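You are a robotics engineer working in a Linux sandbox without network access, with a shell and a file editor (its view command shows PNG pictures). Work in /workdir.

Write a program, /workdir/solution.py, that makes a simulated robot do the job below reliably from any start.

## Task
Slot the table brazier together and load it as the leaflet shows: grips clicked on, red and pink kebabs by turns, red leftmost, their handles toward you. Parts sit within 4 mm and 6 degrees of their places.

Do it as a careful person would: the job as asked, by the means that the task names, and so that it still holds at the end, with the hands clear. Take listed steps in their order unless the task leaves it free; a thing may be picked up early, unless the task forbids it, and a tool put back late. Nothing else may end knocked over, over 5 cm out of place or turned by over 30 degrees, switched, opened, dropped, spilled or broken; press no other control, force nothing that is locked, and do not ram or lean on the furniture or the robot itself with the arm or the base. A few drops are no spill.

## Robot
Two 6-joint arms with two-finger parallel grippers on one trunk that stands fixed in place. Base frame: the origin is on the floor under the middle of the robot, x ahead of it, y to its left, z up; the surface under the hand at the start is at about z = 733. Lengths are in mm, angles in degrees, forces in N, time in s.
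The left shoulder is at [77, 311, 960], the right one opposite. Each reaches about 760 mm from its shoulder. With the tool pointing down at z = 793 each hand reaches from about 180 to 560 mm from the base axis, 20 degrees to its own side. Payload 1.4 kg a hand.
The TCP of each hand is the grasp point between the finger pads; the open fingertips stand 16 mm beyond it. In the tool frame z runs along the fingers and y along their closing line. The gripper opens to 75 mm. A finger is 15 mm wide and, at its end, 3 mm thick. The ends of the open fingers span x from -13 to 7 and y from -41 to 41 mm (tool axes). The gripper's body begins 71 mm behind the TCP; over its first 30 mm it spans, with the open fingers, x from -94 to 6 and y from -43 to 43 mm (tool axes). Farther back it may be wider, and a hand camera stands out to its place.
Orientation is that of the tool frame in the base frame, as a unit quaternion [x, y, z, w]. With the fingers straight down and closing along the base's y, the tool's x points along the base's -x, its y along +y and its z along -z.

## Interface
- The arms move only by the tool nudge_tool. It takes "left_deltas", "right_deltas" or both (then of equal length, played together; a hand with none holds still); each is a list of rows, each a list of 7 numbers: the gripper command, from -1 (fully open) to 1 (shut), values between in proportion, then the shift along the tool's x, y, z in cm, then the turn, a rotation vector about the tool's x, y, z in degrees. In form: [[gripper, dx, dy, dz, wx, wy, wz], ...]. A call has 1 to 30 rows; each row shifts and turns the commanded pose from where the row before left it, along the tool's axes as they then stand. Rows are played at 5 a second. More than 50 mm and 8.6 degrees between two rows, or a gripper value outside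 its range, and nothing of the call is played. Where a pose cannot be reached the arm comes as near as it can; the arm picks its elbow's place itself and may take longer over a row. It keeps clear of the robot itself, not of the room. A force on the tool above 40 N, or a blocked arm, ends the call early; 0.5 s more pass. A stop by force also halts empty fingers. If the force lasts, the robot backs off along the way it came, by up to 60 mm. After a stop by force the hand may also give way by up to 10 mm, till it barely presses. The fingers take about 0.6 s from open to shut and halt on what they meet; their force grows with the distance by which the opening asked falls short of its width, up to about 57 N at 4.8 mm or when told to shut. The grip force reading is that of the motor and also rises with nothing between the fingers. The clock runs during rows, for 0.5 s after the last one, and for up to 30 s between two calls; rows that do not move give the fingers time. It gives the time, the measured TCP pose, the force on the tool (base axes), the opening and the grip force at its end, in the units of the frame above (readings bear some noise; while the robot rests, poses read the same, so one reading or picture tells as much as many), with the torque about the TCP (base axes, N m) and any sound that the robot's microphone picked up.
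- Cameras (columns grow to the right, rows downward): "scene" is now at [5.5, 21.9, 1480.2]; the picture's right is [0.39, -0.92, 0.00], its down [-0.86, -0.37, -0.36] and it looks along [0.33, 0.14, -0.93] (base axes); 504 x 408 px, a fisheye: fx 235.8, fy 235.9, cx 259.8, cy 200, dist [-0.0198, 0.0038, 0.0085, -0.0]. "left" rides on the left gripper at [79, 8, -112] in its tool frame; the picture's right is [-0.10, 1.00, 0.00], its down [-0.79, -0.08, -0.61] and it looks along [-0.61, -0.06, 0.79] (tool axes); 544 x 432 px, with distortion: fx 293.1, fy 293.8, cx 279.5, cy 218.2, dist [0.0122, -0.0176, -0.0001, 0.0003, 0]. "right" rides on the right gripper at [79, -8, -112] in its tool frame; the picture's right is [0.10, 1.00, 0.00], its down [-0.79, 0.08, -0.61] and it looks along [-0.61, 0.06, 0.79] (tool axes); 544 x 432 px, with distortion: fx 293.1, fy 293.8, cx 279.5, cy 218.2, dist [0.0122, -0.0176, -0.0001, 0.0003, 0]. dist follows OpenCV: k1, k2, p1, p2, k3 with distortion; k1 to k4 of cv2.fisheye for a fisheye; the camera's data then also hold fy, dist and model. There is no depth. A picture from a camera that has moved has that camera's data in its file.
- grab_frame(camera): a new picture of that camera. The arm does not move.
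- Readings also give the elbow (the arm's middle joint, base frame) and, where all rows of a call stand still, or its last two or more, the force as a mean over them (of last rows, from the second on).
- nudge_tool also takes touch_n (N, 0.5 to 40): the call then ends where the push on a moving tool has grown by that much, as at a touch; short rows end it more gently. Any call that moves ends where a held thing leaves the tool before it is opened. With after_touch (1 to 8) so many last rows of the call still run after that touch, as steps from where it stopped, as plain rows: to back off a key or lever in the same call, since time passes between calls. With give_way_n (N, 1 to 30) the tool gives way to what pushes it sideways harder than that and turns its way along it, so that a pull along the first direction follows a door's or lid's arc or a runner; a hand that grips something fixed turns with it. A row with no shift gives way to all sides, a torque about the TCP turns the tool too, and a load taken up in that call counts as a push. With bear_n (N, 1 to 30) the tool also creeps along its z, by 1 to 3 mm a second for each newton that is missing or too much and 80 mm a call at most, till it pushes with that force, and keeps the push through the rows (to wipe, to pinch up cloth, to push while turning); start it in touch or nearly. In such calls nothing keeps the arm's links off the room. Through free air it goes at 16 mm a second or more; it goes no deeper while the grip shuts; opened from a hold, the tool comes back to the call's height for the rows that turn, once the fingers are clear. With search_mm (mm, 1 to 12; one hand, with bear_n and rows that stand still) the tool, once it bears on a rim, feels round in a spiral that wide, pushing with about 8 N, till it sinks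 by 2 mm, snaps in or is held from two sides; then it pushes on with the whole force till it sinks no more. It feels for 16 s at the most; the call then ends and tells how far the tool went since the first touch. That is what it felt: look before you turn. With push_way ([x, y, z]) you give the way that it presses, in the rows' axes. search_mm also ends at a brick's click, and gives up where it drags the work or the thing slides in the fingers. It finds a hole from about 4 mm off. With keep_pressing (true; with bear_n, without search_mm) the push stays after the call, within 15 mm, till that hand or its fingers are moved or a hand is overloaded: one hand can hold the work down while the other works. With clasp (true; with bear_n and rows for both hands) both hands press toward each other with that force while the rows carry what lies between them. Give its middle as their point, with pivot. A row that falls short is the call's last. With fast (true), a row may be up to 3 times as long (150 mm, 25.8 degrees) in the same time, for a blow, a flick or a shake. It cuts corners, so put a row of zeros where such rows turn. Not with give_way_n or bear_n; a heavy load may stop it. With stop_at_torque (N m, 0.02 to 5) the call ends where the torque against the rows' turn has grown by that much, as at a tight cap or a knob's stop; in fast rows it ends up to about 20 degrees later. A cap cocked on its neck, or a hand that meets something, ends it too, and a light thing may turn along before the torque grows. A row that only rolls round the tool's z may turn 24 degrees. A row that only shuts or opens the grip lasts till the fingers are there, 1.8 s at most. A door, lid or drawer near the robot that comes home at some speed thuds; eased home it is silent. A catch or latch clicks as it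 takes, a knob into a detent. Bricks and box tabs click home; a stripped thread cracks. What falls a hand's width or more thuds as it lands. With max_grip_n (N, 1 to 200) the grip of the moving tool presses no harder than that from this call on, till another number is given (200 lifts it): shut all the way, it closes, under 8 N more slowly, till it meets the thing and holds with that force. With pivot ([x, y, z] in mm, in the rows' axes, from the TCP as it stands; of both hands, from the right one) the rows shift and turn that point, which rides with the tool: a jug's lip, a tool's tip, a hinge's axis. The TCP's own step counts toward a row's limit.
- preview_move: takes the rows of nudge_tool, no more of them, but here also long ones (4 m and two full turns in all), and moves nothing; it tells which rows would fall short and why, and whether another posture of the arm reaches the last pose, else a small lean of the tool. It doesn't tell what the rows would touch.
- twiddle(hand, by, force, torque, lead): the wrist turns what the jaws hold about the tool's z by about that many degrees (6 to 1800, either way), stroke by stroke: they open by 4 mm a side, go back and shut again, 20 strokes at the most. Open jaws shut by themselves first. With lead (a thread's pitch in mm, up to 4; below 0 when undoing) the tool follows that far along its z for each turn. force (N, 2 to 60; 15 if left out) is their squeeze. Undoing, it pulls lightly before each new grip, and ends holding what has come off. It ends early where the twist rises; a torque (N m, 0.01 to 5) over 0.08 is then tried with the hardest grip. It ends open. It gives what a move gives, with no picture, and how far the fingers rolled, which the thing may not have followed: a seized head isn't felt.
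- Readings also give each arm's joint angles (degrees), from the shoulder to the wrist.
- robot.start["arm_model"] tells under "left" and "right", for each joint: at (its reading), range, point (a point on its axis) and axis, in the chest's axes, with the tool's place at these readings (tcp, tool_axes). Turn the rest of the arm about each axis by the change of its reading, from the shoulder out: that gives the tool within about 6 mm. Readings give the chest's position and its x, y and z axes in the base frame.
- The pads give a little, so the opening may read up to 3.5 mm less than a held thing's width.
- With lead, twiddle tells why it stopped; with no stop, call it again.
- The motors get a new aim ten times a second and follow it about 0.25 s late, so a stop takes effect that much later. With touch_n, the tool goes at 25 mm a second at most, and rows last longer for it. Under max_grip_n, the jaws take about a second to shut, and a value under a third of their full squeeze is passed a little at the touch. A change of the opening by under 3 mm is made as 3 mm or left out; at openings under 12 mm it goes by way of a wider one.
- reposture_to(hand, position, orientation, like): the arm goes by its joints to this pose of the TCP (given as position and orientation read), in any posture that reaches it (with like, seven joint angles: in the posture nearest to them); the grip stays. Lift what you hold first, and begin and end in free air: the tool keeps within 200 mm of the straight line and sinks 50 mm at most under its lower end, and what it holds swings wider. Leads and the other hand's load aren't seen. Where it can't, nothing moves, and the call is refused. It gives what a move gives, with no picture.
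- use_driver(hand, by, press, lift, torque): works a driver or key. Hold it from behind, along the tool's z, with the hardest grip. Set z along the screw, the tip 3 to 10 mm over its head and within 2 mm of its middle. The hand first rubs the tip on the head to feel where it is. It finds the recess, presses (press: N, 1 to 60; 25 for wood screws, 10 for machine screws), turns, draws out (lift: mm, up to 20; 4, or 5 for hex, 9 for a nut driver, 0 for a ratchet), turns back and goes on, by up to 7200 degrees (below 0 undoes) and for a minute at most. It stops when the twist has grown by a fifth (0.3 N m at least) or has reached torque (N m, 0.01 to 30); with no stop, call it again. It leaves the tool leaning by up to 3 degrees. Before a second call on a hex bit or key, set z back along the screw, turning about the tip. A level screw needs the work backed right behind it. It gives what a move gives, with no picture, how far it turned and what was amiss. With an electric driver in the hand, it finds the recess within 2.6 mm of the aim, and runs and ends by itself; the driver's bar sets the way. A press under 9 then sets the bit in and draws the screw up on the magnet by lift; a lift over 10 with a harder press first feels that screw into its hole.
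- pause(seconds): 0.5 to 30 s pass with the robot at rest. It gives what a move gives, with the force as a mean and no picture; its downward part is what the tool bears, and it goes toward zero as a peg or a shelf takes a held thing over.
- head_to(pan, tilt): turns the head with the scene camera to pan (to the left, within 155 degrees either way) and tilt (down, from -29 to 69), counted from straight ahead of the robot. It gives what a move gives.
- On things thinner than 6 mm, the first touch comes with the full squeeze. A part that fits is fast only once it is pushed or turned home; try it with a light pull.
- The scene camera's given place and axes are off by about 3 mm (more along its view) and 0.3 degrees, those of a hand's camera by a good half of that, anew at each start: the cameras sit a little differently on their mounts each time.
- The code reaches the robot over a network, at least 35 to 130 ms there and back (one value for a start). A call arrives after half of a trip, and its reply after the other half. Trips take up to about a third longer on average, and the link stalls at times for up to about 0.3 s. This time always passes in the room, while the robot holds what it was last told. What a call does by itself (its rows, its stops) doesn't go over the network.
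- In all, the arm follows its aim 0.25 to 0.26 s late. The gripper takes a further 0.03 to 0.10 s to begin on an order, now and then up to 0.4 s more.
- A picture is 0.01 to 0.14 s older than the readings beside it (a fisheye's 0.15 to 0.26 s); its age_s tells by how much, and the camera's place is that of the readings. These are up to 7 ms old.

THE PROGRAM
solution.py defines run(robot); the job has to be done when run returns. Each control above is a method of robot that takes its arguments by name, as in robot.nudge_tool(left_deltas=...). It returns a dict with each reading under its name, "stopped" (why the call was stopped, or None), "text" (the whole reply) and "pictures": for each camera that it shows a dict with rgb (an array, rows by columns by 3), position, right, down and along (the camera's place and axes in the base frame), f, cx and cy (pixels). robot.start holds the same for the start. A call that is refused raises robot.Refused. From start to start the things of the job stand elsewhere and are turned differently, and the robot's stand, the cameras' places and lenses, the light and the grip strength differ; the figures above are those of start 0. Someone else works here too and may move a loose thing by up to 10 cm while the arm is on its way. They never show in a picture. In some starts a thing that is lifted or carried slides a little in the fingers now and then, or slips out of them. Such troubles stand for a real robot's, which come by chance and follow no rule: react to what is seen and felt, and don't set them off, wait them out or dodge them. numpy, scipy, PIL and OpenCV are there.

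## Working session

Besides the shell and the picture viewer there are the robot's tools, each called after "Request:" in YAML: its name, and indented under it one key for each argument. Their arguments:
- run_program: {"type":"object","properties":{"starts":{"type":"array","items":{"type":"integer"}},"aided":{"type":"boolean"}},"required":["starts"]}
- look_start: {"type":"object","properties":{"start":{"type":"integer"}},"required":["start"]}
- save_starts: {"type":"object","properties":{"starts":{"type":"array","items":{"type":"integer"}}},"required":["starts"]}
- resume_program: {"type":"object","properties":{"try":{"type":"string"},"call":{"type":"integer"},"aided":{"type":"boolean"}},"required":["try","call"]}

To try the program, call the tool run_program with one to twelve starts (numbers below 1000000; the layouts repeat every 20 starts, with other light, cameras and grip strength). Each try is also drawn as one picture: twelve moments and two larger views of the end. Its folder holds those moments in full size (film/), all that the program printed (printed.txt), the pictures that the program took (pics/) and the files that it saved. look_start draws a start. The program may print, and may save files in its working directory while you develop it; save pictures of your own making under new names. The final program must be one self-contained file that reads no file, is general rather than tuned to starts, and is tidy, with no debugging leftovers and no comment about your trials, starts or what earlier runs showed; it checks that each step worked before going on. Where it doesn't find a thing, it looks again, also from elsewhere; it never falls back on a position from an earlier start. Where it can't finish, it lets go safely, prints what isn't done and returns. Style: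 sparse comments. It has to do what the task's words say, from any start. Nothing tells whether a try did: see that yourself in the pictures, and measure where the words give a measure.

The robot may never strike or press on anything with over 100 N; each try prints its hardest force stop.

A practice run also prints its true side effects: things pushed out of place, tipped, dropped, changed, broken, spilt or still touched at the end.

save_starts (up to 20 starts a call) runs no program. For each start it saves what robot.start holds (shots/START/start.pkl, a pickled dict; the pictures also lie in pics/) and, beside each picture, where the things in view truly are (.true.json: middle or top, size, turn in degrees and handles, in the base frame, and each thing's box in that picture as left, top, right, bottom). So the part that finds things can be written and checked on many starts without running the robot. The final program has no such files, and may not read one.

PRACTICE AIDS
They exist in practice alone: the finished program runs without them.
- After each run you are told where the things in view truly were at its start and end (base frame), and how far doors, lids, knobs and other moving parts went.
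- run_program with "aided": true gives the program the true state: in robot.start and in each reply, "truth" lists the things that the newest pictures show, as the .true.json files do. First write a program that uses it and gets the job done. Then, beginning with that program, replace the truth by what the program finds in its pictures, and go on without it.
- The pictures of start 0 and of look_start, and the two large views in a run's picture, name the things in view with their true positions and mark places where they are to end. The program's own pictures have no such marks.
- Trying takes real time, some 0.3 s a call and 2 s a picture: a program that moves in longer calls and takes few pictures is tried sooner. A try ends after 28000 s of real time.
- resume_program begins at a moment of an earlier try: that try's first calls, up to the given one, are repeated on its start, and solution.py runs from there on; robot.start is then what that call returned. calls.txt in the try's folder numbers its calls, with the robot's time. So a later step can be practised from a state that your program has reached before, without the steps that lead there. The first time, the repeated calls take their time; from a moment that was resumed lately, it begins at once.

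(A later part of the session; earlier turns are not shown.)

```bash
cd /workdir; wc -l src/*.py; ls dev
```

```text
   160 src/a_geometry.py
   247 src/b_shapes.py
   175 src/c_belief.py
   251 src/d_vision.py
   292 src/e_search.py
   283 src/f_motion.py
   226 src/g_looking.py
   150 src/h_grasps.py
   225 src/i_handling.py
   416 src/j_job.py
  2425 total
__pycache__
bench.py
bfail.py
col.py
draw.py
driver.py
driver_resume.py
ed.py
exp_plate1.py
fing.py
go.sh
hook.py
lg.py
lib0.py
lock.py
m20.sh
mock.py
mont.py
plan2d.py
reach.py
rec.py
rect.py
refine.py
reg.py
resid.py
room.py
scenes.py
servo.py
sfm.py
sfm2.py
sfm3.py
sfm4.py
sfm5.py
sfm6.py
show.py
sino.py
t1.py
t10.py
t11.py
t12.py
t13.py
t14.py
t15.py
t16.py
t17.py
t18.py
t19.py
t2.py
t20.py
t21.py
t22.py
t23.py
t24.py
t25.py
t26.py
t27.py
t28.py
t3.py
t4.py
t5.py
t6.py
t7.py
t8.py
t9.py
top.py
v1.py
zoom.py
```

```bash
cd /workdir; cat src/a_geometry.py src/b_shapes.py
```

```text
"""Assembles the table brazier and loads it. Lengths are in mm; poses are 4x4 matrices in the base frame."""
import contextlib
import copy
import functools
import itertools
from types import SimpleNamespace

import cv2
import numpy as np
from scipy.sparse import coo_matrix
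from scipy.sparse.csgraph import dijkstra
from scipy.spatial import ConvexHull
from scipy.spatial.transform import Rotation

TABLE = 733.0
HANDS = ("left", "right")
SIDE = {"left": 1, "right": -1}
OTHER = {"left": "right", "right": "left"}
DEG = np.pi / 180
UP = np.array([0.0, 0.0, 1.0])


# ---------------------------------------------------------------- geometry

def norm(v):
    return np.linalg.norm(v, axis=-1)


def unit(v):
    v = np.asarray(v, float)
    return v / np.maximum(norm(v), 1e-9)[..., None]


def shift(x=0.0, y=0.0, z=0.0):
    p = np.stack(np.broadcast_arrays(x, y, z), -1)
    T = np.tile(np.eye(4), p.shape[:-1] + (1, 1))
    T[..., :3, 3] = p
    return T


def turn(axis, degrees):
    angle = np.asarray(degrees, float) * DEG
    i, j = {"x": (1, 2), "y": (2, 0), "z": (0, 1)}[axis]
    T = np.tile(np.eye(4), angle.shape + (1, 1))
    T[..., i, i] = T[..., j, j] = np.cos(angle)
    T[..., j, i] = np.sin(angle)
    T[..., i, j] = -np.sin(angle)
    return T


def frame(x, y, z, origin=(0, 0, 0)):
    T = np.eye(4)
    T[:3] = np.column_stack([x, y, z, origin])
    return T


def inv(T):
    out = np.array(T)
    out[..., :3, :3] = np.swapaxes(T[..., :3, :3], -1, -2)
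    out[..., :3, 3] = -np.einsum("...ji,...j->...i", T[..., :3, :3], T[..., :3, 3])
    return out


def carry(T, points):
    """Points (n, 3) moved by one pose or by a stack of poses."""
    return np.asarray(points, float) @ np.swapaxes(T[..., :3, :3], -1, -2) + T[..., None, :3, 3]


def from_vector(v):
    """Pose from a shift and a rotation vector in degrees."""
    v = np.asarray(v, float)
    T = shift(v[..., 0], v[..., 1], v[..., 2])
    T[..., :3, :3] = Rotation.from_rotvec(v[..., 3:] * DEG).as_matrix()
    return T


def to_vector(T):
    return np.concatenate([T[..., :3, 3], Rotation.from_matrix(T[..., :3, :3]).as_rotvec() / DEG], -1)


def gap(A, B):
    """Distance and angle between two poses."""
    v = to_vector(inv(A) @ B)
    return norm(v[..., :3]), norm(v[..., 3:])


def adjoint(T):
    """Takes a small motion given in frame T to the frame that T is given in."""
    R, p = T[:3, :3], T[:3, 3]
    return np.block([[R, DEG * np.cross(p, R.T).T], [np.zeros((3, 3)), R]])


def heading(T):
    return np.arctan2(T[..., 1, 0], T[..., 0, 0]) / DEG


def wrap(degrees, period=360):
    return (degrees + period / 2) % period - period / 2


def grid(*values):
    return [g.ravel() for g in np.meshgrid(*values, indexing="ij")]


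# ---------------------------------------------------------------- arm

LIMITS = np.array([[-148, -88, -80, -88, -88, -118], [148, 118, 85, 88, 88, 118]], float)
UPPER_ARM, FOREARM, WRIST, HAND = 264.0, (245.0, 60.0), 74.0, (44.0, 166.3)
LINKS = [("z", None), ("y", shift(20)), ("y", shift(z=UPPER_ARM)), ("y", shift(FOREARM[0], 0, FOREARM[1])),
         ("z", shift(WRIST)), ("x", shift())]
FLANGE = turn("y", 90) @ shift(HAND[0], 0, HAND[1])
DOWN = turn("y", 180)


def shoulder(hand):
    return np.array([60.0, 300.0 * SIDE[hand], 960.0])


def chain(hand, joints):
    """Frames of the six joints, then of the tool."""
    T, frames = shift(*shoulder(hand)), []
    for k, (axis, link) in enumerate(LINKS):
        T = (T if link is None else T @ link) @ turn(axis, joints[..., k])
        frames.append(T)
    return frames + [T @ FLANGE]


def forward(hand, joints):
    return chain(hand, joints)[-1]


def backward(hand, T):
    """Joint angles for tool poses, and how much farther the arm could stretch."""
    F = T @ inv(FLANGE)
    w = F[..., :3, 3] - shoulder(hand)
    pan = np.arctan2(w[..., 1], w[..., 0]) / DEG
    M = turn("z", -pan) @ F
    pitch = np.arctan2(-M[..., 2, 0], M[..., 0, 0])
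    r = np.hypot(w[..., 0], w[..., 1]) - 20 - WRIST * np.cos(pitch)
    z = w[..., 2] + WRIST * np.sin(pitch)
    fore = np.hypot(*FOREARM)
    cosine = (r * r + z * z - UPPER_ARM ** 2 - fore ** 2) / (2 * UPPER_ARM * fore)
    bend = np.arccos(np.clip(cosine, -1, 1))
    lift = np.arctan2(r, z) - np.arctan2(fore * np.sin(bend), UPPER_ARM + fore * np.cos(bend))
    elbow = bend - np.arctan2(*FOREARM)
    joints = np.stack([pan * DEG, lift, elbow, pitch - lift - elbow, np.arcsin(np.clip(M[..., 1, 0], -1, 1)),
                       np.arctan2(-M[..., 1, 2], M[..., 1, 1])], -1) / DEG
    return joints, UPPER_ARM + fore - np.hypot(r, z)


ARM_RADII = np.array([55, 55, 55, 50, 48, 45, 42, 40, 38, 36])


def arm_spheres(hand, tools):
    """Centres of the balls that cover an arm."""
    frames = chain(hand, backward(hand, tools)[0])
    o = [f[..., :3, 3] for f in frames]
    motor = o[4] + 75 * frames[4][..., :3, 2]
    return np.stack([(2 * o[1] + o[2]) / 3, (o[1] + 2 * o[2]) / 3, o[2], (3 * o[2] + o[3]) / 4, (o[2] + o[3]) / 2,
                     (o[2] + 3 * o[3]) / 4, o[3], (o[3] + o[4]) / 2, o[4], motor], -2)
from a_geometry import *  # DEV


# ---------------------------------------------------------------- shapes

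# Log brightness, log red/green and log green/blue, relative to the table top.
WOOD, DARK, BROWN, RED, PINK, WHITE, ANY = range(7)
COLOURS = np.array([[0, 0, 0], [-0.8, -0.18, -0.33], [-0.4, 0.11, -0.04], [-0.45, 0.5, -0.3], [0.15, 0.05, -0.26],
                    [0.12, -0.18, -0.27], [0, 0, 0]])
UPRIGHT = turn("x", 90)
LENGTHWISE = frame((0, 1, 0), (0, 0, 1), (1, 0, 0))


class Shape:
    """Convex solids, for collisions and hiding, and the edges that a camera can see."""

    def __init__(self):
        self.solids, self.lines, self.slack = [], [], 0.35

    def solid(self, points, colour):
        self.solids.append((np.asarray(points, float), colour))

    def block(self, xs, ys, zs, colour, edges=False):
        self.solid(list(itertools.product(xs, ys, zs)), colour)
        if edges:
            self.prism([(xs[0], ys[0]), (xs[1], ys[0]), (xs[1], ys[1]), (xs[0], ys[1])], zs, colour)

    def line(self, a, b, normals, colour, widths=(99, 99)):
        self.lines.append((np.array(a, float), np.array(b, float), unit(normals), widths, colour, self.slack))

    def prism(self, outline, span, colour, at=np.eye(4), solid=False, ends=(0, 1), face=99, creases=True):
        """Edges of an outline, drawn out along z of `at`. The material lies to the left of the outline."""
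        a = np.array(outline, float)
        loops = [carry(at, np.c_[a, np.full(len(a), z)]) for z in span]
        step = np.roll(loops[0], -1, 0) - loops[0]
        axis, depth = at[:3, 2], span[1] - span[0]
        out = unit(np.cross(step, axis))
        for i in range(len(a)):
            for end in ends:
                self.line(loops[end][i], loops[end][i] + step[i], (out[i], axis * (2 * end - 1)), colour,
                          (depth, face))
            if depth > 6:
                self.line(loops[0][i], loops[1][i], (out[i - 1], out[i]), colour,
                          norm(step[[i - 1, i]]) * creases)
        if solid:
            self.solid(np.vstack(loops), colour)

    def finish(self, spacing=12.0):
        self.hulls = [hull(points.tobytes(), spacing) for points, _ in self.solids]
        self.planes = np.vstack([planes for planes, _ in self.hulls])
        self.counts = np.array([len(planes) for planes, _ in self.hulls])
        self.colours = np.array([colour for _, colour in self.solids])
        self.skin = np.vstack([skin for _, skin in self.hulls])
        self.corners = np.vstack([points for points, _ in self.solids])
        self.middle = (self.corners.min(0) + self.corners.max(0)) / 2
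        self.radius = norm(self.corners - self.middle).max()
        rows = []
        for k, (a, b, normals, widths, colour, slack) in enumerate(self.lines):
            length = norm(b - a)
            n = int(np.clip(length / 3, 1, 6 + length / 10))
            rows += [np.r_[a + (b - a) * (i + 0.75) / (n + 0.5), (b - a) / length, normals.ravel(), widths,
                           length / n, colour, k + slack / 10] for i in range(n)]
        self.samples = np.array(rows).reshape(-1, 17)
        return self


@functools.lru_cache(maxsize=4000)
def hull(raw, spacing):
    """Face planes of a convex solid, and points spread over its edges and faces."""
    points = np.frombuffer(raw).reshape(-1, 3)
    convex = ConvexHull(points)
    planes = convex.equations[np.unique(convex.equations.round(3), axis=0, return_index=True)[1]]
    skin = [points]
    pairs = {tuple(sorted(pair)) for face in convex.simplices for pair in itertools.combinations(face, 2)}
    for i, j in sorted(pairs):
        faces = (np.abs(points[[i, j]] @ planes[:, :3].T + planes[:, 3]) < 0.05).all(0).sum()
        n = int(norm(points[i] - points[j]) / (spacing if faces > 1 else 2 * spacing))
        skin.append(np.linspace(points[i], points[j], n + 2)[1:-1])
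    skin = np.vstack(skin)
    extra = skin[len(points):]
    extra = extra[np.unique((extra / (0.6 * spacing)).round(), axis=0, return_index=True)[1]]
    return planes, np.vstack([points, extra])


def mirrored(half):
    return half + [(-x, z) for x, z in half[::-1]]


def rounded(x, y, r):
    quarter = [(x - r + r * np.cos(t * DEG), y - r + r * np.sin(t * DEG)) for t in (0, 30, 60, 90)]
    return mirrored([(a, -b) for a, b in quarter[::-1]] + quarter)


def circle(r, n, x=0.0, y=0.0, phase=0.0):
    t = (phase + np.arange(n) * 360 / n) * DEG
    return np.c_[x + r * np.cos(t), y + r * np.sin(t)]


FLOOR, END_X, SIDE_Y, LEDGE, TAB_TOP, SIDE_RISE, NOTCH = 9.0, 122.0, 65.0, 35.0, 125.0, 30.0, 67.0
NOTCHES = (-95, -57, -19, 19, 57, 95)


def base_shape():
    s = Shape()
    s.block((-148, 148), (-100.5, 100.5), (4, FLOOR), DARK)
    s.prism(rounded(150, 102.5, 10), (12, 17.3), DARK, ends=(1,), face=0)
    for a in (1, -1):
        s.block((-144, 144), sorted((a * 98.5, a * 102.5)), (5.5, 17.3), DARK)
        s.block(sorted((a * 146, a * 150)), (-96, 96), (5.5, 17.3), DARK)
        for b in (1, -1):
            x0, x1 = a * END_X - 8, a * END_X + 8
            s.block((x0, x1), sorted((b * 70, b * 97)), (FLOOR, 29), ANY)
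            for x, out in ((x0, -1), (x1, 1)):
                s.line((x, b * 70, 29), (x, b * 97, 29), ((out, 0, 0), UP), ANY, (25, 4))
            s.line((x0, b * 97, 29), (x1, b * 97, 29), ((0, b, 0), UP), ANY, (25, 4))
    s.slack = 1.3
    s.prism(rounded(150, 102.5, 10), (10, 15), DARK, ends=(0,))
    return s.finish(20)


def end_plate_shape():
    s = Shape()
    s.prism(mirrored([(90, 0), (90, 91), (86, 95), (70, 95), (67, 92), (67, 60), (63, 60), (63, 92), (60, 95),
                      (15, 95), (15, 121), (11, TAB_TOP)]), (-1.5, 1.5), DARK, UPRIGHT)
    for xs, zs in [((-90, 90), (0, 60)), ((-63, 63), (60, 95)), ((67, 90), (60, 95)), ((-90, -67), (60, 95)),
                   ((-15, 15), (95, TAB_TOP))]:
        s.block(xs, (-1.5, 1.5), zs, DARK)
    s.block((-45, 45), (-16, 16), (LEDGE - 4, LEDGE), DARK, edges=True)
    return s.finish()


def side_plate_shape():
    s = Shape()
    half = [(117, 0), (120, 3), (120, 30), (124, 30), (124, 3), (127, 0), (140, 0), (140, 71), (136, 75)]
    for x in NOTCHES[:2:-1]:
        half += [(x + 9, 75), (x + 6, NOTCH), (x - 6, NOTCH), (x - 9, 75)]
    s.prism(mirrored(half), (-1.5, 1.5), ANY, UPRIGHT)
    for x in range(-90, 91, 30):
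        s.prism(circle(4.5, 8, x, 28)[::-1], (-1.5, 1.5), ANY, UPRIGHT)
    for xs, zs in [((-120, 120), (0, 30)), ((124, 140), (0, 30)), ((-140, -124), (0, 30)), ((-140, 140), (30, NOTCH))]:
        s.block(xs, (-1.5, 1.5), zs, ANY)
    for a, b in zip((-148,) + NOTCHES, NOTCHES + (148,)):
        s.block((a + 8, b - 8), (-1.5, 1.5), (NOTCH, 75), ANY)
    return s.finish()


def grate_shape():
    s = Shape()
    s.prism(mirrored([(114.5, -59), (114.5, 59)]), (0, 4), DARK, face=7)
    bars = np.linspace(-55.5, 55.5, 9)
    for y in bars:
        s.block((-114.5, 114.5), (y - 3.5, y + 3.5), (0, 4), DARK)
    for x in (-110.5, 0, 110.5):
        s.block((x - 4, x + 4), (-59, 59), (0, 4), DARK)
    for a in (1, -1):
        x0, x1 = sorted((a * 4, a * 106.5))
        for y0, y1 in zip(bars[:-1] + 3.5, bars[1:] - 3.5):
            s.prism([(x0, y0), (x0, y1), (x1, y1), (x1, y0)], (0, 4), DARK, face=7)
        for y in (-24, 24):
            s.block(sorted((a * 37, a * 99)), (y - 2, y + 2), (4, 12), DARK)
    s.block((-3, 3), (-14, 14), (4, 32), DARK, edges=True)
    return s.finish(20)


def briquette_shape():
    s = Shape()
    s.prism(circle(18, 6), (-43, 43), DARK, LENGTHWISE, solid=True)
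    return s.finish()


def grip_shape():
    s = Shape()
    s.prism(mirrored([(29.6, 0.4), (29.6, 25.6)]), (-6.1, 6.1), BROWN, UPRIGHT, solid=True)
    return s.finish(8)


def kebab_shape(meat):
    s = Shape()
    s.block((-159.6, -96), (-7.3, 7.3), (-5.3, 5.3), BROWN, edges=True)
    for xs in ((-96, -48), (48, 89.5)):
        s.block(xs, (-4.8, 4.8), (-1, 1), ANY, edges=True)
    s.slack = 1.3
    s.prism(circle(13.4, 10), (-52, 52), meat, LENGTHWISE, solid=True, ends=(), face=0, creases=False)
    return s.finish()


def tray_shape():
    s = Shape()
    s.block((-142, 142), (-149, 149), (0, 4), WHITE)
    s.slack = 1.2
    s.prism(rounded(144, 151, 14), (3, 10), WHITE, face=0)
    for a in (1, -1):
        s.block((-138, 138), sorted((a * 147, a * 151)), (0, 11), WHITE)
        s.block(sorted((a * 140, a * 144)), (-145, 145), (0, 11), WHITE)
    return s.finish(30)


RACK_PITCH, RACK_FLOOR = 55.0, 6.0


def rack_shape():
    s = Shape()
    for x in (-40, 40):
        s.block((x - 9, x + 9), (-28, 3 * RACK_PITCH + 28), (0, RACK_FLOOR), ANY)
        for k in range(4):
            s.block((x - 9, x + 9), (k * RACK_PITCH - 11, k * RACK_PITCH + 11), (RACK_FLOOR, 22), ANY)
    return s.finish(30)


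def leaflet_shape():
    s = Shape()
    s.prism(mirrored([(210, 0), (210, 306)]), (-5, 0), WHITE, turn("x", 59), solid=True, ends=(1,))
    s.solid([(x, y, z) for x in (-210, 210) for y, z in ((5, 0), (160, 0), (160, 250))], WHITE)
    return s.finish(60)


SHAPES = dict(base=base_shape(), end_plate=end_plate_shape(), side_plate=side_plate_shape(), grate=grate_shape(),
              briquette=briquette_shape(), grip=grip_shape(), red_kebab=kebab_shape(RED),
              pink_kebab=kebab_shape(PINK), tray=tray_shape(), rack=rack_shape(), leaflet=leaflet_shape())

# Corners of the finger on the +y side, with its pad at y = 0.
FINGER_OUTER = np.array([[6.4, 2.2, 16], [6.2, 6.9, -9.7], [7.3, 18.5, -41.5], [7.8, 22.1, -51.7]])
FINGER_BACK = np.array([[-5.2, 0, 15.8], [-17.6, 0, 1.6], [-33.4, 1.2, -14.5]])


@functools.lru_cache(maxsize=200)
def hand_shape(hand, opening):
    s = Shape()
    for a in (1, -1):
        def moved(points):
            return (np.array(points, float) + (0, opening / 2, 0)) * (1, a, 1)
        s.solid(moved([(x, y, z) for z, thick, back in ((16, 3, -5.5), (-10, 6.5, -33))
                       for x in (6.5, back) for y in (0, thick)]), DARK)
        s.solid(moved([(x, y, z) for z, thick, back in ((-10, 6.5, -33), (-53, 23, -80))
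                       for x in (6.5, back) for y in (0, thick)]), DARK)
        s.solid(moved(list(itertools.product((-94, 6.5), (-35 if a == SIDE[hand] else 2, 23), (-70, -53)))), DARK)
        for p, q in zip(FINGER_OUTER, FINGER_OUTER[1:]):
            s.line(*moved([p, q]), ((1, 0, 0), (0, a, 0.2)), DARK)
        for p, q in zip(FINGER_BACK, FINGER_BACK[1:]):
            s.line(*moved([p, q]), ((0, -a, 0), (-0.7, 0, 0.7)), DARK)
    s.block((-94, 10), (-43, 43), (-82, -68), DARK)
    s.block((-94, -73), (-20, 20), (-103, -82), DARK)
    s.solid([(x, y, z) for x, y in circle(31, 8, -44) for z in (-195, -82)], DARK)
    s.body = len(s.solids)
    s.block((73, 99), (8 * SIDE[hand] - 13, 8 * SIDE[hand] + 13), (-132, -106), DARK)
    s.block((-15, 73), (-8, 8), (-145, -125), DARK)
    return s.finish(10)
```

```bash
cd /workdir; cat src/c_belief.py src/d_vision.py
```

```text
from b_shapes import *  # DEV


# ---------------------------------------------------------------- belief

CAMERA_PLACE = {"left": (79, 7.7, -112), "right": (79, -7.7, -112)}
ARM_ERRORS = dict(zero=[0.7, 0.7, 0.7, 2.4, 2.4, 3.6], sag=[0.04, 0.08, 0.3, 0.6], stand=[15, 15, 12, 0.5, 1.1, 0.01],
                  play=[0.08, 0.08, 0.08, 0.1, 0.1, 0.1], mount=[1.2, 1.2, 1.9, 0.2, 0.2, 0.2])
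SAG = np.array([0.05, 0.03, 0.55, 0.8])
MASS = dict(end_plate=(0.45, (0, 0, 47)), side_plate=(0.45, (0, 0, 37)), grate=(0.45, (0, 0, 3)),
            briquette=(0.07, (0, 0, 0)), red_kebab=(0.08, (-10, 0, 0)), pink_kebab=(0.08, (-10, 0, 0)))


class Belief:
    """Extended Kalman filter over the errors of arms and cameras and the poses of all things."""

    def __init__(self):
        self.x, self.P, self.blocks = np.zeros(0), np.zeros((0, 0)), {}
        self.things, self.joints, self.opening, self.mounts = {}, {}, {}, {}
        self.pressing = dict.fromkeys(HANDS, 0.0)
        self.fence, self.floor, self.front = np.array([-600.0, 800.0]), TABLE, 180.0
        for hand in HANDS:
            for part, sigma in ARM_ERRORS.items():
                self.renew((hand, part), sigma)
            usual = shift(400, 250 * SIDE[hand], 850) @ DOWN
            self.joints[hand] = backward(hand, usual)[0]
            self.constrain(hand, None, usual, [6, 6, 6, 99, 99, 99])
        self.renew(("scene", "mount"), [3, 3, 5, 0.35, 0.35, 0.35])

    def renew(self, key, sigma):
        if key not in self.blocks:
            self.blocks[key] = slice(len(self.x), len(self.x) + len(sigma))
            self.x, self.P = np.pad(self.x, (0, len(sigma))), np.pad(self.P, (0, len(sigma)))
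        b = self.blocks[key]
        self.x[b] = self.P[b] = self.P[:, b] = 0
        self.P[b, b] = np.diag(np.square(sigma))

    def value(self, *key):
        return self.x[self.blocks[key]]

    def read(self, hand, tool, opening):
        joints = backward(hand, tool)[0]
        moved = np.abs(joints - self.joints[hand])
        keep = np.exp(-moved / 20 - moved.sum() / 200)
        b = self.blocks[hand, "play"]
        self.x[b] *= keep
        self.P[b] *= keep[:, None]
        self.P[:, b] *= keep
        self.P[b, b] += np.diag((1 - keep ** 2) * np.square(ARM_ERRORS["play"]))
        self.joints[hand], self.opening[hand] = joints, opening

    def held(self, hand):
        return [name for name, thing in self.things.items() if thing.parent == hand]

    def torques(self, hand, joints, links=True):
        """Torque on the joints from pressing down, from what the hand holds and perhaps from the arm itself, N m."""
        frames = chain(hand, joints)
        origin = [f[..., :3, 3] for f in frames]
        masses = [(1, 1.0, (origin[1] + origin[2]) / 2), (2, 1.2, (origin[2] + origin[3]) / 2),
                  (3, 0.6, origin[4]), (5, 0.7, carry(frames[6], [(-38, 0, -95)])[..., 0, :])] * links
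        masses.append((5, -self.pressing[hand] / 9.81, carry(frames[6], [(0, 0, 10)])[..., 0, :]))
        for name in self.held(hand):
            thing = self.things[name]
            mass, point = MASS.get(thing.kind, (0, (0, 0, 0)))
            masses.append((5, mass, carry(frames[6] @ thing.local, [point])[..., 0, :]))
        out = np.zeros_like(joints)
        for k in range(1, 6):
            axis = frames[k][..., :3, "xyz".index(LINKS[k][0])]
            for link, mass, p in masses:
                if link >= k:
                    lever = p - origin[k]
                    out[..., k] += 0.00981 * mass * (lever[..., 0] * axis[..., 1] - lever[..., 1] * axis[..., 0])
        return out

    def joint_error(self, hand, joints):
        torque = self.torques(hand, joints)[..., 1:5]
        error = np.zeros_like(joints) + self.value(hand, "zero") + self.value(hand, "play")
        error[..., 1:5] += torque * (SAG + self.value(hand, "sag"))
        return error, torque

    def stand(self, hand):
        return shift(*shoulder(hand)) @ from_vector(self.value(hand, "stand")) @ shift(*-shoulder(hand))

    def true_tool(self, hand, joints):
        return self.stand(hand) @ forward(hand, joints + self.joint_error(hand, joints)[0])

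    def solve(self, hand, T):
        """Motor angles that put the tool truly at T, and the degrees to spare."""
        true, stretch = backward(hand, inv(self.stand(hand)) @ T)
        joints = true - self.joint_error(hand, true)[0]
        joints = true - self.joint_error(hand, joints)[0]
        limit = np.minimum(joints - LIMITS[0], LIMITS[1] - joints).min(-1)
        return joints, np.minimum(limit, stretch / 2)

    def locate(self, name):
        """Pose of a hand, camera or thing, and how it moves with the state."""
        G = np.zeros((6, len(self.x)))
        if name is None:
            return np.eye(4), G
        if name in HANDS:
            error, torque = self.joint_error(name, self.joints[name])
            frames = self.stand(name) @ np.array(chain(name, self.joints[name] + error))
            twists = np.column_stack([adjoint(f)[:, 3 + "xyz".index(link[0])] for f, link in zip(frames, LINKS)])
            G[:, self.blocks[name, "zero"]] = G[:, self.blocks[name, "play"]] = twists
            G[:, self.blocks[name, "sag"]] = twists[:, 1:5] * torque
            G[:, self.blocks[name, "stand"]] = adjoint(shift(*frames[0][:3, 3]))
            return frames[6], G
        if name in self.things:
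            parent, local, key = self.things[name].parent, self.things[name].local, (name,)
        else:
            parent, local, key = name[0] if name[0] in HANDS else None, self.mounts[name[0]], name
        T, G = self.locate(parent)
        T = T @ local
        G[:, self.blocks[key]] += adjoint(T @ shift(*self.value(*key)[:3]))
        return T @ from_vector(self.value(*key)), G

    def pose(self, name):
        return self.locate(name)[0]

    def shape(self, name):
        if name in HANDS:
            return hand_shape(name, round(4 * self.opening[name]) / 4)
        return SHAPES[self.things[name].kind]

    def named(self, *kinds):
        return [name for name, thing in self.things.items() if thing.kind in kinds]

    def put(self, name, kind, T, sigma, parent=None):
        """Starts a thing afresh at T (given in the parent's frame), with deviations along its own axes."""
        self.things[name] = SimpleNamespace(kind=kind, parent=parent, local=np.array(T))
        self.renew((name,), sigma)

    def attach(self, name, parent):
        (T, G), (F, H), b = self.locate(name), self.locate(parent), self.blocks[name,]
        A = np.eye(len(self.x))
        A[b] = adjoint(inv(T)) @ (G - H)
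        self.P = A @ self.P @ A.T
        self.x[b] = 0
        self.things[name].parent, self.things[name].local = parent, inv(F) @ T

    def loosen(self, name, sigma, axes=None):
        """Allows for a motion of the thing, along its own axes or along those of the pose `axes`."""
        A = np.eye(6) if axes is None else adjoint(inv(self.pose(name)) @ axes)
        b = self.blocks[name,]
        self.P[b, b] += A @ np.diag(np.square(sigma)) @ A.T

    def relative(self, name, other, at=np.eye(4)):
        """Pose of `name` seen from `other`, and its Jacobian along the axes of `at` on `name`."""
        (T, G), (F, H) = self.locate(name), self.locate(other)
        return inv(F) @ T @ at, adjoint(inv(T @ at)) @ (G - H)

    def spread(self, name, other=None, at=np.eye(4)):
        H = self.relative(name, other, at)[1]
        return np.sqrt(np.maximum(np.diag(H @ self.P @ H.T), 0))

    def constrain(self, name, other, wanted, sigma, at=np.eye(4)):
        """Takes in that frame `at` on the thing stands at `wanted` on the other, within sigma."""
        T, H = self.relative(name, other, at)
        K = self.P @ H.T @ np.linalg.inv(H @ self.P @ H.T + np.diag(np.square(sigma)))
        self.x += K @ to_vector(inv(T) @ wanted)
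        self.P -= K @ H @ self.P
        self.P = (self.P + self.P.T) / 2

    def solids(self, names, near=None, reach=0.0):
        """Face planes of the named things' solids, perhaps only of things near some points."""
        parts = []
        for name in names:
            T, s = self.pose(name), self.shape(name)
            if near is None or norm(near - carry(T, [s.middle])).min() < s.radius + reach:
                parts.append((s.planes @ inv(T), s.counts, s.colours, np.full(len(s.counts), name)))
        if not parts:
            return None
        planes, counts, colours, owners = (np.concatenate(column) for column in zip(*parts))
        return SimpleNamespace(planes=planes, starts=np.cumsum(counts) - counts, counts=counts, colours=colours,
                               owners=owners)
from c_belief import *  # DEV


# ---------------------------------------------------------------- vision

TO_RGB = np.array([[1, 1, 1], [2 / 3, -1 / 3, -1 / 3], [1 / 3, 1 / 3, -2 / 3]])
TO_COLOUR = np.linalg.inv(TO_RGB)
# Brightness, hue and saturation, weighted so that shadows count for little.
METRIC = np.array([[0.8, 0, 0], [0, 4.5, 0.8], [0, -2.25, 1.6]])
TO_FEATURE = (TO_COLOUR @ METRIC).astype(np.float32)


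def sample(image, uv):
    flat = np.asarray(uv, np.float32).reshape(-1, 2)
    maps = np.pad(flat, ((0, -len(flat) % 1024), (0, 0))).reshape(-1, 1024, 2)
    out = cv2.remap(image, maps, None, cv2.INTER_LINEAR, borderMode=cv2.BORDER_REPLICATE)
    return out.reshape(-1, *image.shape[2:])[:len(flat)].reshape(uv.shape[:-1] + image.shape[2:])


class View:
    """One picture with its lens."""

    def __init__(self, camera, picture):
        self.camera, self.key = camera, (camera, "mount")
        self.rgb = np.ascontiguousarray(picture["rgb"], np.float32)
        self.log = np.log(self.rgb + 8)
        self.features = self.log @ TO_FEATURE
        self.size = np.array(self.rgb.shape[1::-1])
        self.focal = np.array([picture["f"], picture.get("fy", picture["f"])], float)
        self.centre = np.array([picture["cx"], picture["cy"]], float)
        self.dist = np.r_[picture.get("dist", []), np.zeros(5)]
        self.fisheye = "fish" in str(picture.get("model"))

    def project(self, X):
        """Pixels of points given in the camera's frame."""
        k = self.dist
        if self.fisheye:
            r = np.maximum(norm(X[..., :2]), 1e-6)
            t = np.minimum(np.arctan2(r, X[..., 2]), 1.5)
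            xy = X[..., :2] * (t * (1 + k[0] * t ** 2 + k[1] * t ** 4 + k[2] * t ** 6 + k[3] * t ** 8) / r)[..., None]
        else:
            x, y = np.moveaxis(np.clip(X[..., :2] / np.maximum(X[..., 2:], 1e-3), -50, 50), -1, 0)
            r = np.minimum(x * x + y * y, 2)
            f = 1 + k[0] * r + k[1] * r ** 2 + k[4] * r ** 3
            xy = np.stack([x * f + 2 * k[2] * x * y + k[3] * (r + 2 * x * x),
                           y * f + 2 * k[3] * x * y + k[2] * (r + 2 * y * y)], -1)
        return xy * self.focal + self.centre

    def inside(self, uv, border=5):
        return ((uv > border) & (uv < self.size - 1 - border)).all(-1)


def cast(belief, camera, eye, points, skip=(), grow=1.5):
    """For rays from the eye through the points: where each enters and leaves each solid (1 is the point)."""
    names = [n for n in list(belief.things) + list(HANDS) if n not in skip]
    S = belief.solids(names)
    pad = np.repeat(np.where(np.isin(S.owners, HANDS), grow, -0.3), S.counts)
    room = (pad - S.planes @ np.r_[eye, 1]).astype(np.float32)
    slope = (points - eye).astype(np.float32) @ S.planes[:, :3].T.astype(np.float32)
    t = room / np.where(np.abs(slope) < 1e-6, np.float32(1e-6), slope)
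    enter = np.maximum.reduceat(np.where(slope <= -1e-6, t, np.float32(-1e6)), S.starts, 1)
    leave = np.minimum.reduceat(np.where(slope > -1e-6, t, np.float32(1e6)), S.starts, 1)
    hit = (enter < leave) & (leave > 0)
    if camera in HANDS:
        hit[:, np.flatnonzero(S.owners == camera)[belief.shape(camera).body:]] = False
    return np.where(hit, enter, np.inf), leave, S


def behind_arms(belief, camera, eye, points):
    balls = np.vstack([arm_spheres(hand, belief.pose(hand)) for hand in HANDS if hand != camera]) - eye
    rays = unit(points - eye)
    along = np.clip(rays @ balls.T, 0, norm(points - eye)[:, None])
    return (norm(along[..., None] * rays[:, None] - balls) < np.resize(ARM_RADII, len(balls))).any(1)


def visible_edges(belief, view, names):
    """Points on the things' edges that the camera should see, with the contrast expected across each."""
    if not names:
        return None
    C = belief.pose(view.key)
    eye, rows = C[:3, 3], []
    for k, name in enumerate(names):
        T, s = belief.pose(name), belief.shape(name).samples
        X = carry(T, s[:, :3])
        along, n1, n2 = (s[:, i:i + 3] @ T[:3, :3].T for i in (3, 6, 9))
        ray, scale = unit(eye - X), view.focal[0] / norm(eye - X)
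        f1, f2 = (n1 * ray).sum(1), (n2 * ray).sum(1)
        crease = (f1 > 0) & (f2 > 0)
        keep = np.where(crease, np.minimum(f1 * s[:, 12], f2 * s[:, 13]) * scale > 3, np.maximum(f1, f2) > 0)
        keep &= view.inside(view.project(carry(inv(C), X))) & (np.abs((along * ray).sum(1)) < 0.97)
        rows.append(np.c_[s, X, along, n1 + n2, scale, crease, np.full(len(s), k)][keep])
    rows = np.vstack(rows)
    if not len(rows):
        return None
    X, owner = rows[:, 17:20], rows[:, 28].astype(int)
    enter, leave, S = cast(belief, view.camera, eye, X)
    depth = norm(X - eye)[:, None]
    own = S.owners == np.array(names)[owner][:, None]
    ahead = (enter - 1) * depth < -1.0
    blocking = ahead & ~(own & (((1 - leave) * depth < 1) & ((leave - enter) * depth < 8)
                                | np.isin(S.owners, HANDS)))
    behind = np.where(ahead | (own & ((enter - 1) * depth < 5)), np.inf, enter)
    to_table = (TABLE - eye[2]) / np.minimum(X[:, 2] - eye[2], -1e-6)
    foot = eye + (X - eye) * to_table[:, None]
    ground = np.where((np.abs(foot[:, 0] - 530) < 320) & (np.abs(foot[:, 1]) < 650), WOOD, ANY)
    backdrop = np.where(behind.min(1) < to_table, S.colours[behind.argmin(1)], ground)
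    colour = rows[:, 15].astype(int)
    contrast = (COLOURS[backdrop] - COLOURS[colour]) @ METRIC
    contrast[(rows[:, 27] > 0) | (backdrop == ANY) | (colour == ANY) | (norm(contrast) < 0.4)] = 0
    keep = ~blocking.any(1) & ~behind_arms(belief, view.camera, eye, X)
    if not keep.any():
        return None
    rows, X, owner = rows[keep], X[keep], owner[keep]
    uv = view.project(carry(inv(C), X))
    tangent = view.project(carry(inv(C), X + rows[:, 20:23])) - uv
    across = unit(tangent)[:, ::-1] * (1, -1)
    across *= np.where(((view.project(carry(inv(C), X + rows[:, 23:26])) - uv) * across).sum(1) < 0, -1, 1)[:, None]
    pixels = norm(tangent) * rows[:, 14]
    line = np.unique(owner * 10000 + rows[:, 16], return_inverse=True)[1]
    length = np.bincount(line, pixels)[line]
    count = pixels / length * np.minimum(length / 10, np.sqrt(length / 10))
    return SimpleNamespace(names=names, owner=owner, local=rows[:, :3], across=across, contrast=contrast[keep],
                           count=count, sigma=np.hypot(0.4, rows[:, 16] % 1 * 10 * rows[:, 26]), line=rows[:, 16], uv=uv)


def linearise(belief, view, E, basis):
    """Pixels of the edge points, and their derivatives along the columns of a basis of the state."""
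    C, camera = belief.locate(view.key)
    uv, D = np.zeros((len(E.owner), 2)), np.zeros((len(E.owner), 2, basis.shape[1]))
    for k, name in enumerate(E.names):
        mine = E.owner == k
        if mine.any():
            T, G = belief.locate(name)
            X = carry(inv(C) @ T, E.local[mine])
            twist = adjoint(inv(C)) @ (G - camera) @ basis
            uv[mine] = view.project(X)
            lens = np.stack([view.project(X + 0.1 * e) - uv[mine] for e in np.eye(3)], -1) * 10
            D[mine] = lens @ (twist[:3] + DEG * np.cross(twist[3:].T, X[:, None]).transpose(0, 2, 1))
    return uv, D


def rough_matches(view, E, uv, D):
    """Annealed random search for steps that lay the edges on the picture's; the best few that differ."""
    rng = np.random.default_rng(0)
    _, reach, axes = np.linalg.svd(D.reshape(-1, D.shape[2]) / np.sqrt(len(uv)), full_matrices=False)
    if reach[0] < 1.0:
        return np.zeros((1, D.shape[2]))
    axes, reach = axes[reach > 0.5][:8], reach[reach > 0.5][:8]
    weight = E.count * np.where(norm(E.contrast) > 0, 1, 0.6)
    pick = np.searchsorted(np.cumsum(weight), (np.arange(200) + 0.5) * weight.sum() / 200)
    pick, times = np.unique(pick, return_counts=True)
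    weight = times / 200 * min(weight.sum(), 40) * 1.5
    move = (D[pick] @ axes.T).astype(np.float32).reshape(-1, len(axes))
    signed, way = norm(E.contrast[pick]) > 0, (unit(E.contrast[pick]) / 0.35).astype(np.float32)
    scale = float(np.clip(reach[0] / 3, 1.3, 7))
    z = rng.normal(size=(int(np.clip(60 * np.prod(1 + reach / scale), 400, 9000)), len(axes))) * 1.25
    z[0] = 0
    while True:
        soft = cv2.GaussianBlur(view.features, (0, 0), scale * 0.55)
        at = uv[pick].astype(np.float32) + (z.astype(np.float32) @ move.T).reshape(len(z), -1, 2)
        off = (E.across[pick] * scale).astype(np.float32)
        step = sample(soft, at + off) - sample(soft, at - off)
        fit = np.tanh(np.where(signed, np.einsum("pnc,nc->pn", step, way),
                               np.sqrt(np.einsum("pnc,pnc->pn", step, step)) / 0.35))
        z = z[np.argsort(0.35 * (z ** 2).sum(1) - fit @ weight)]
        best = []
        while len(z) and len(best) < 30:
            best.append(z[0])
            z = z[norm((z - z[0]) * reach) > (2.0 if scale == 1 else 0.8 * scale)]
        if scale == 1:
            return np.array(best[:4]) @ axes
        scale = max(scale / 1.45, 1)
        z = np.repeat(best, 8 + 120 // np.arange(2, len(best) + 2), 0)
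        z = np.vstack([best, z + rng.normal(size=z.shape) * np.minimum(scale / reach / 2, 0.6)])


def find_peaks(view, E, uv):
    """Offsets and strengths of the picture's edges across each model edge."""
    t = np.arange(-6, 6.01, 0.5)
    along = E.across[:, ::-1] * (1, -1)
    at = uv[:, None] + t[:, None] * E.across[:, None]
    profile = sum(sample(view.rgb, at + s * along[:, None]) for s in (-1.5, -0.5, 0.5, 1.5)) / 4
    slope = (profile[:, 3:] - profile[:, :-3]) / (profile.mean(1, keepdims=True) + 12) @ TO_FEATURE
    signed = (norm(E.contrast) > 0)[:, None]
    r = np.where(signed, (slope * unit(E.contrast)[:, None]).sum(2), norm(slope))
    a, b, c = r[:, :-2], r[:, 1:-1], r[:, 2:]
    offset = t[1:-4] + 0.75 + 0.25 * (a - c) / np.minimum(a - 2 * b + c, -1e-6)
    strength = np.clip((b - np.where(signed, 0.04, 0.07)) / np.maximum(0.15, 0.7 * b.max(1, keepdims=True)), 0, 1)
    peak = (b > a) & (b >= c)
    return np.where(peak, offset, 99), np.where(peak, strength, 0)


def refine(belief, view, E, start, basis, z):
    """Robust least squares from one rough match."""
    for widths in ((1.8, 1.5, 1.3), (1.3, 1.1, 1.0), (1.0, 0.9, 0.9)):
        belief.x = start + basis @ z
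        if widths[0] > 1.5:
            E = visible_edges(belief, view, E.names) or E
        uv, D = linearise(belief, view, E, basis)
        J = np.einsum("nk,nkr->nr", E.across, D)
        offset, strength = find_peaks(view, E, uv)
        origin, index = z, np.arange(len(uv))
        for width in widths:
            miss = offset - (J @ (z - origin))[:, None]
            match = strength / (1 + (miss / (width * E.sigma[:, None] / 0.6)) ** 2) ** 2
            best = match.argmax(1)
            weight = match[index, best] * E.count / E.sigma ** 2
            information = np.eye(len(z)) + (J.T * weight) @ J
            z = np.linalg.solve(information, (J.T * weight) @ (offset[index, best] + J @ origin))
    agree = (np.minimum(2 * strength, 1) * (np.abs(miss) < 2 * E.sigma[:, None])).max(1)
    share = E.count * np.where(norm(E.contrast) > 0, 1, 0.5)
    close = (agree + match[index, best]) @ share / share.sum() / 2
    return SimpleNamespace(z=z, spread=np.linalg.inv(information), seen=E.count.sum(), close=close,
                           quality=agree @ share / share.sum())


def fit(belief, view, names, least=0.55):
    """Lays the things' edges on the picture and updates the belief if they agree."""
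    E = visible_edges(belief, view, names)
    if E is None or E.count.sum() < 3:
        return SimpleNamespace(ok=False, seen=0.0, quality=0.0, step=0.0)
    H = np.vstack([belief.relative(name, view.key)[1] for name in names])
    variance, axes = np.linalg.eigh(H @ belief.P @ H.T)
    basis = belief.P @ H.T @ (axes[:, variance > 1e-6] / np.sqrt(variance[variance > 1e-6]))
    start, seen = belief.x.copy(), E.count.sum()
    modes = [refine(belief, view, E, start, basis, z) for z in rough_matches(view, E, *linearise(belief, view, E, basis))]
    score = np.array([min(10 + 1.5 * seen, 70) * m.close * min(m.seen / seen, 1) ** 0.3 - m.z @ m.z / 2 for m in modes])
    best, odds = modes[score.argmax()], np.exp(score - score.max())
    best.step = norm(best.z)
    best.ok = best.quality > least and best.step < 6.5
    belief.x = start + basis @ best.z * best.ok
    if best.ok:
        doubt = sum(p * np.outer(m.z - best.z, m.z - best.z) for p, m in zip(odds / odds.sum(), modes))
        belief.P -= basis @ (np.eye(len(best.z)) - best.spread - doubt) @ basis.T
    return best


def track(belief, view, name, slack=None):
    """Fits a thing where it is believed to be and, if that agrees badly, with more freedom."""
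    before = belief.x.copy(), belief.P.copy()
    tight = fit(belief, view, [name])
    if slack is None or tight.seen < 8 or tight.quality > 0.78:
        return tight
    after = belief.x, belief.P
    belief.x, belief.P = before
    belief.loosen(name, *slack)
    loose = fit(belief, view, [name])
    if loose.ok and loose.quality > tight.quality + 0.1 and loose.seen > 0.6 * tight.seen:
        return loose
    belief.x, belief.P = after
    return tight
```

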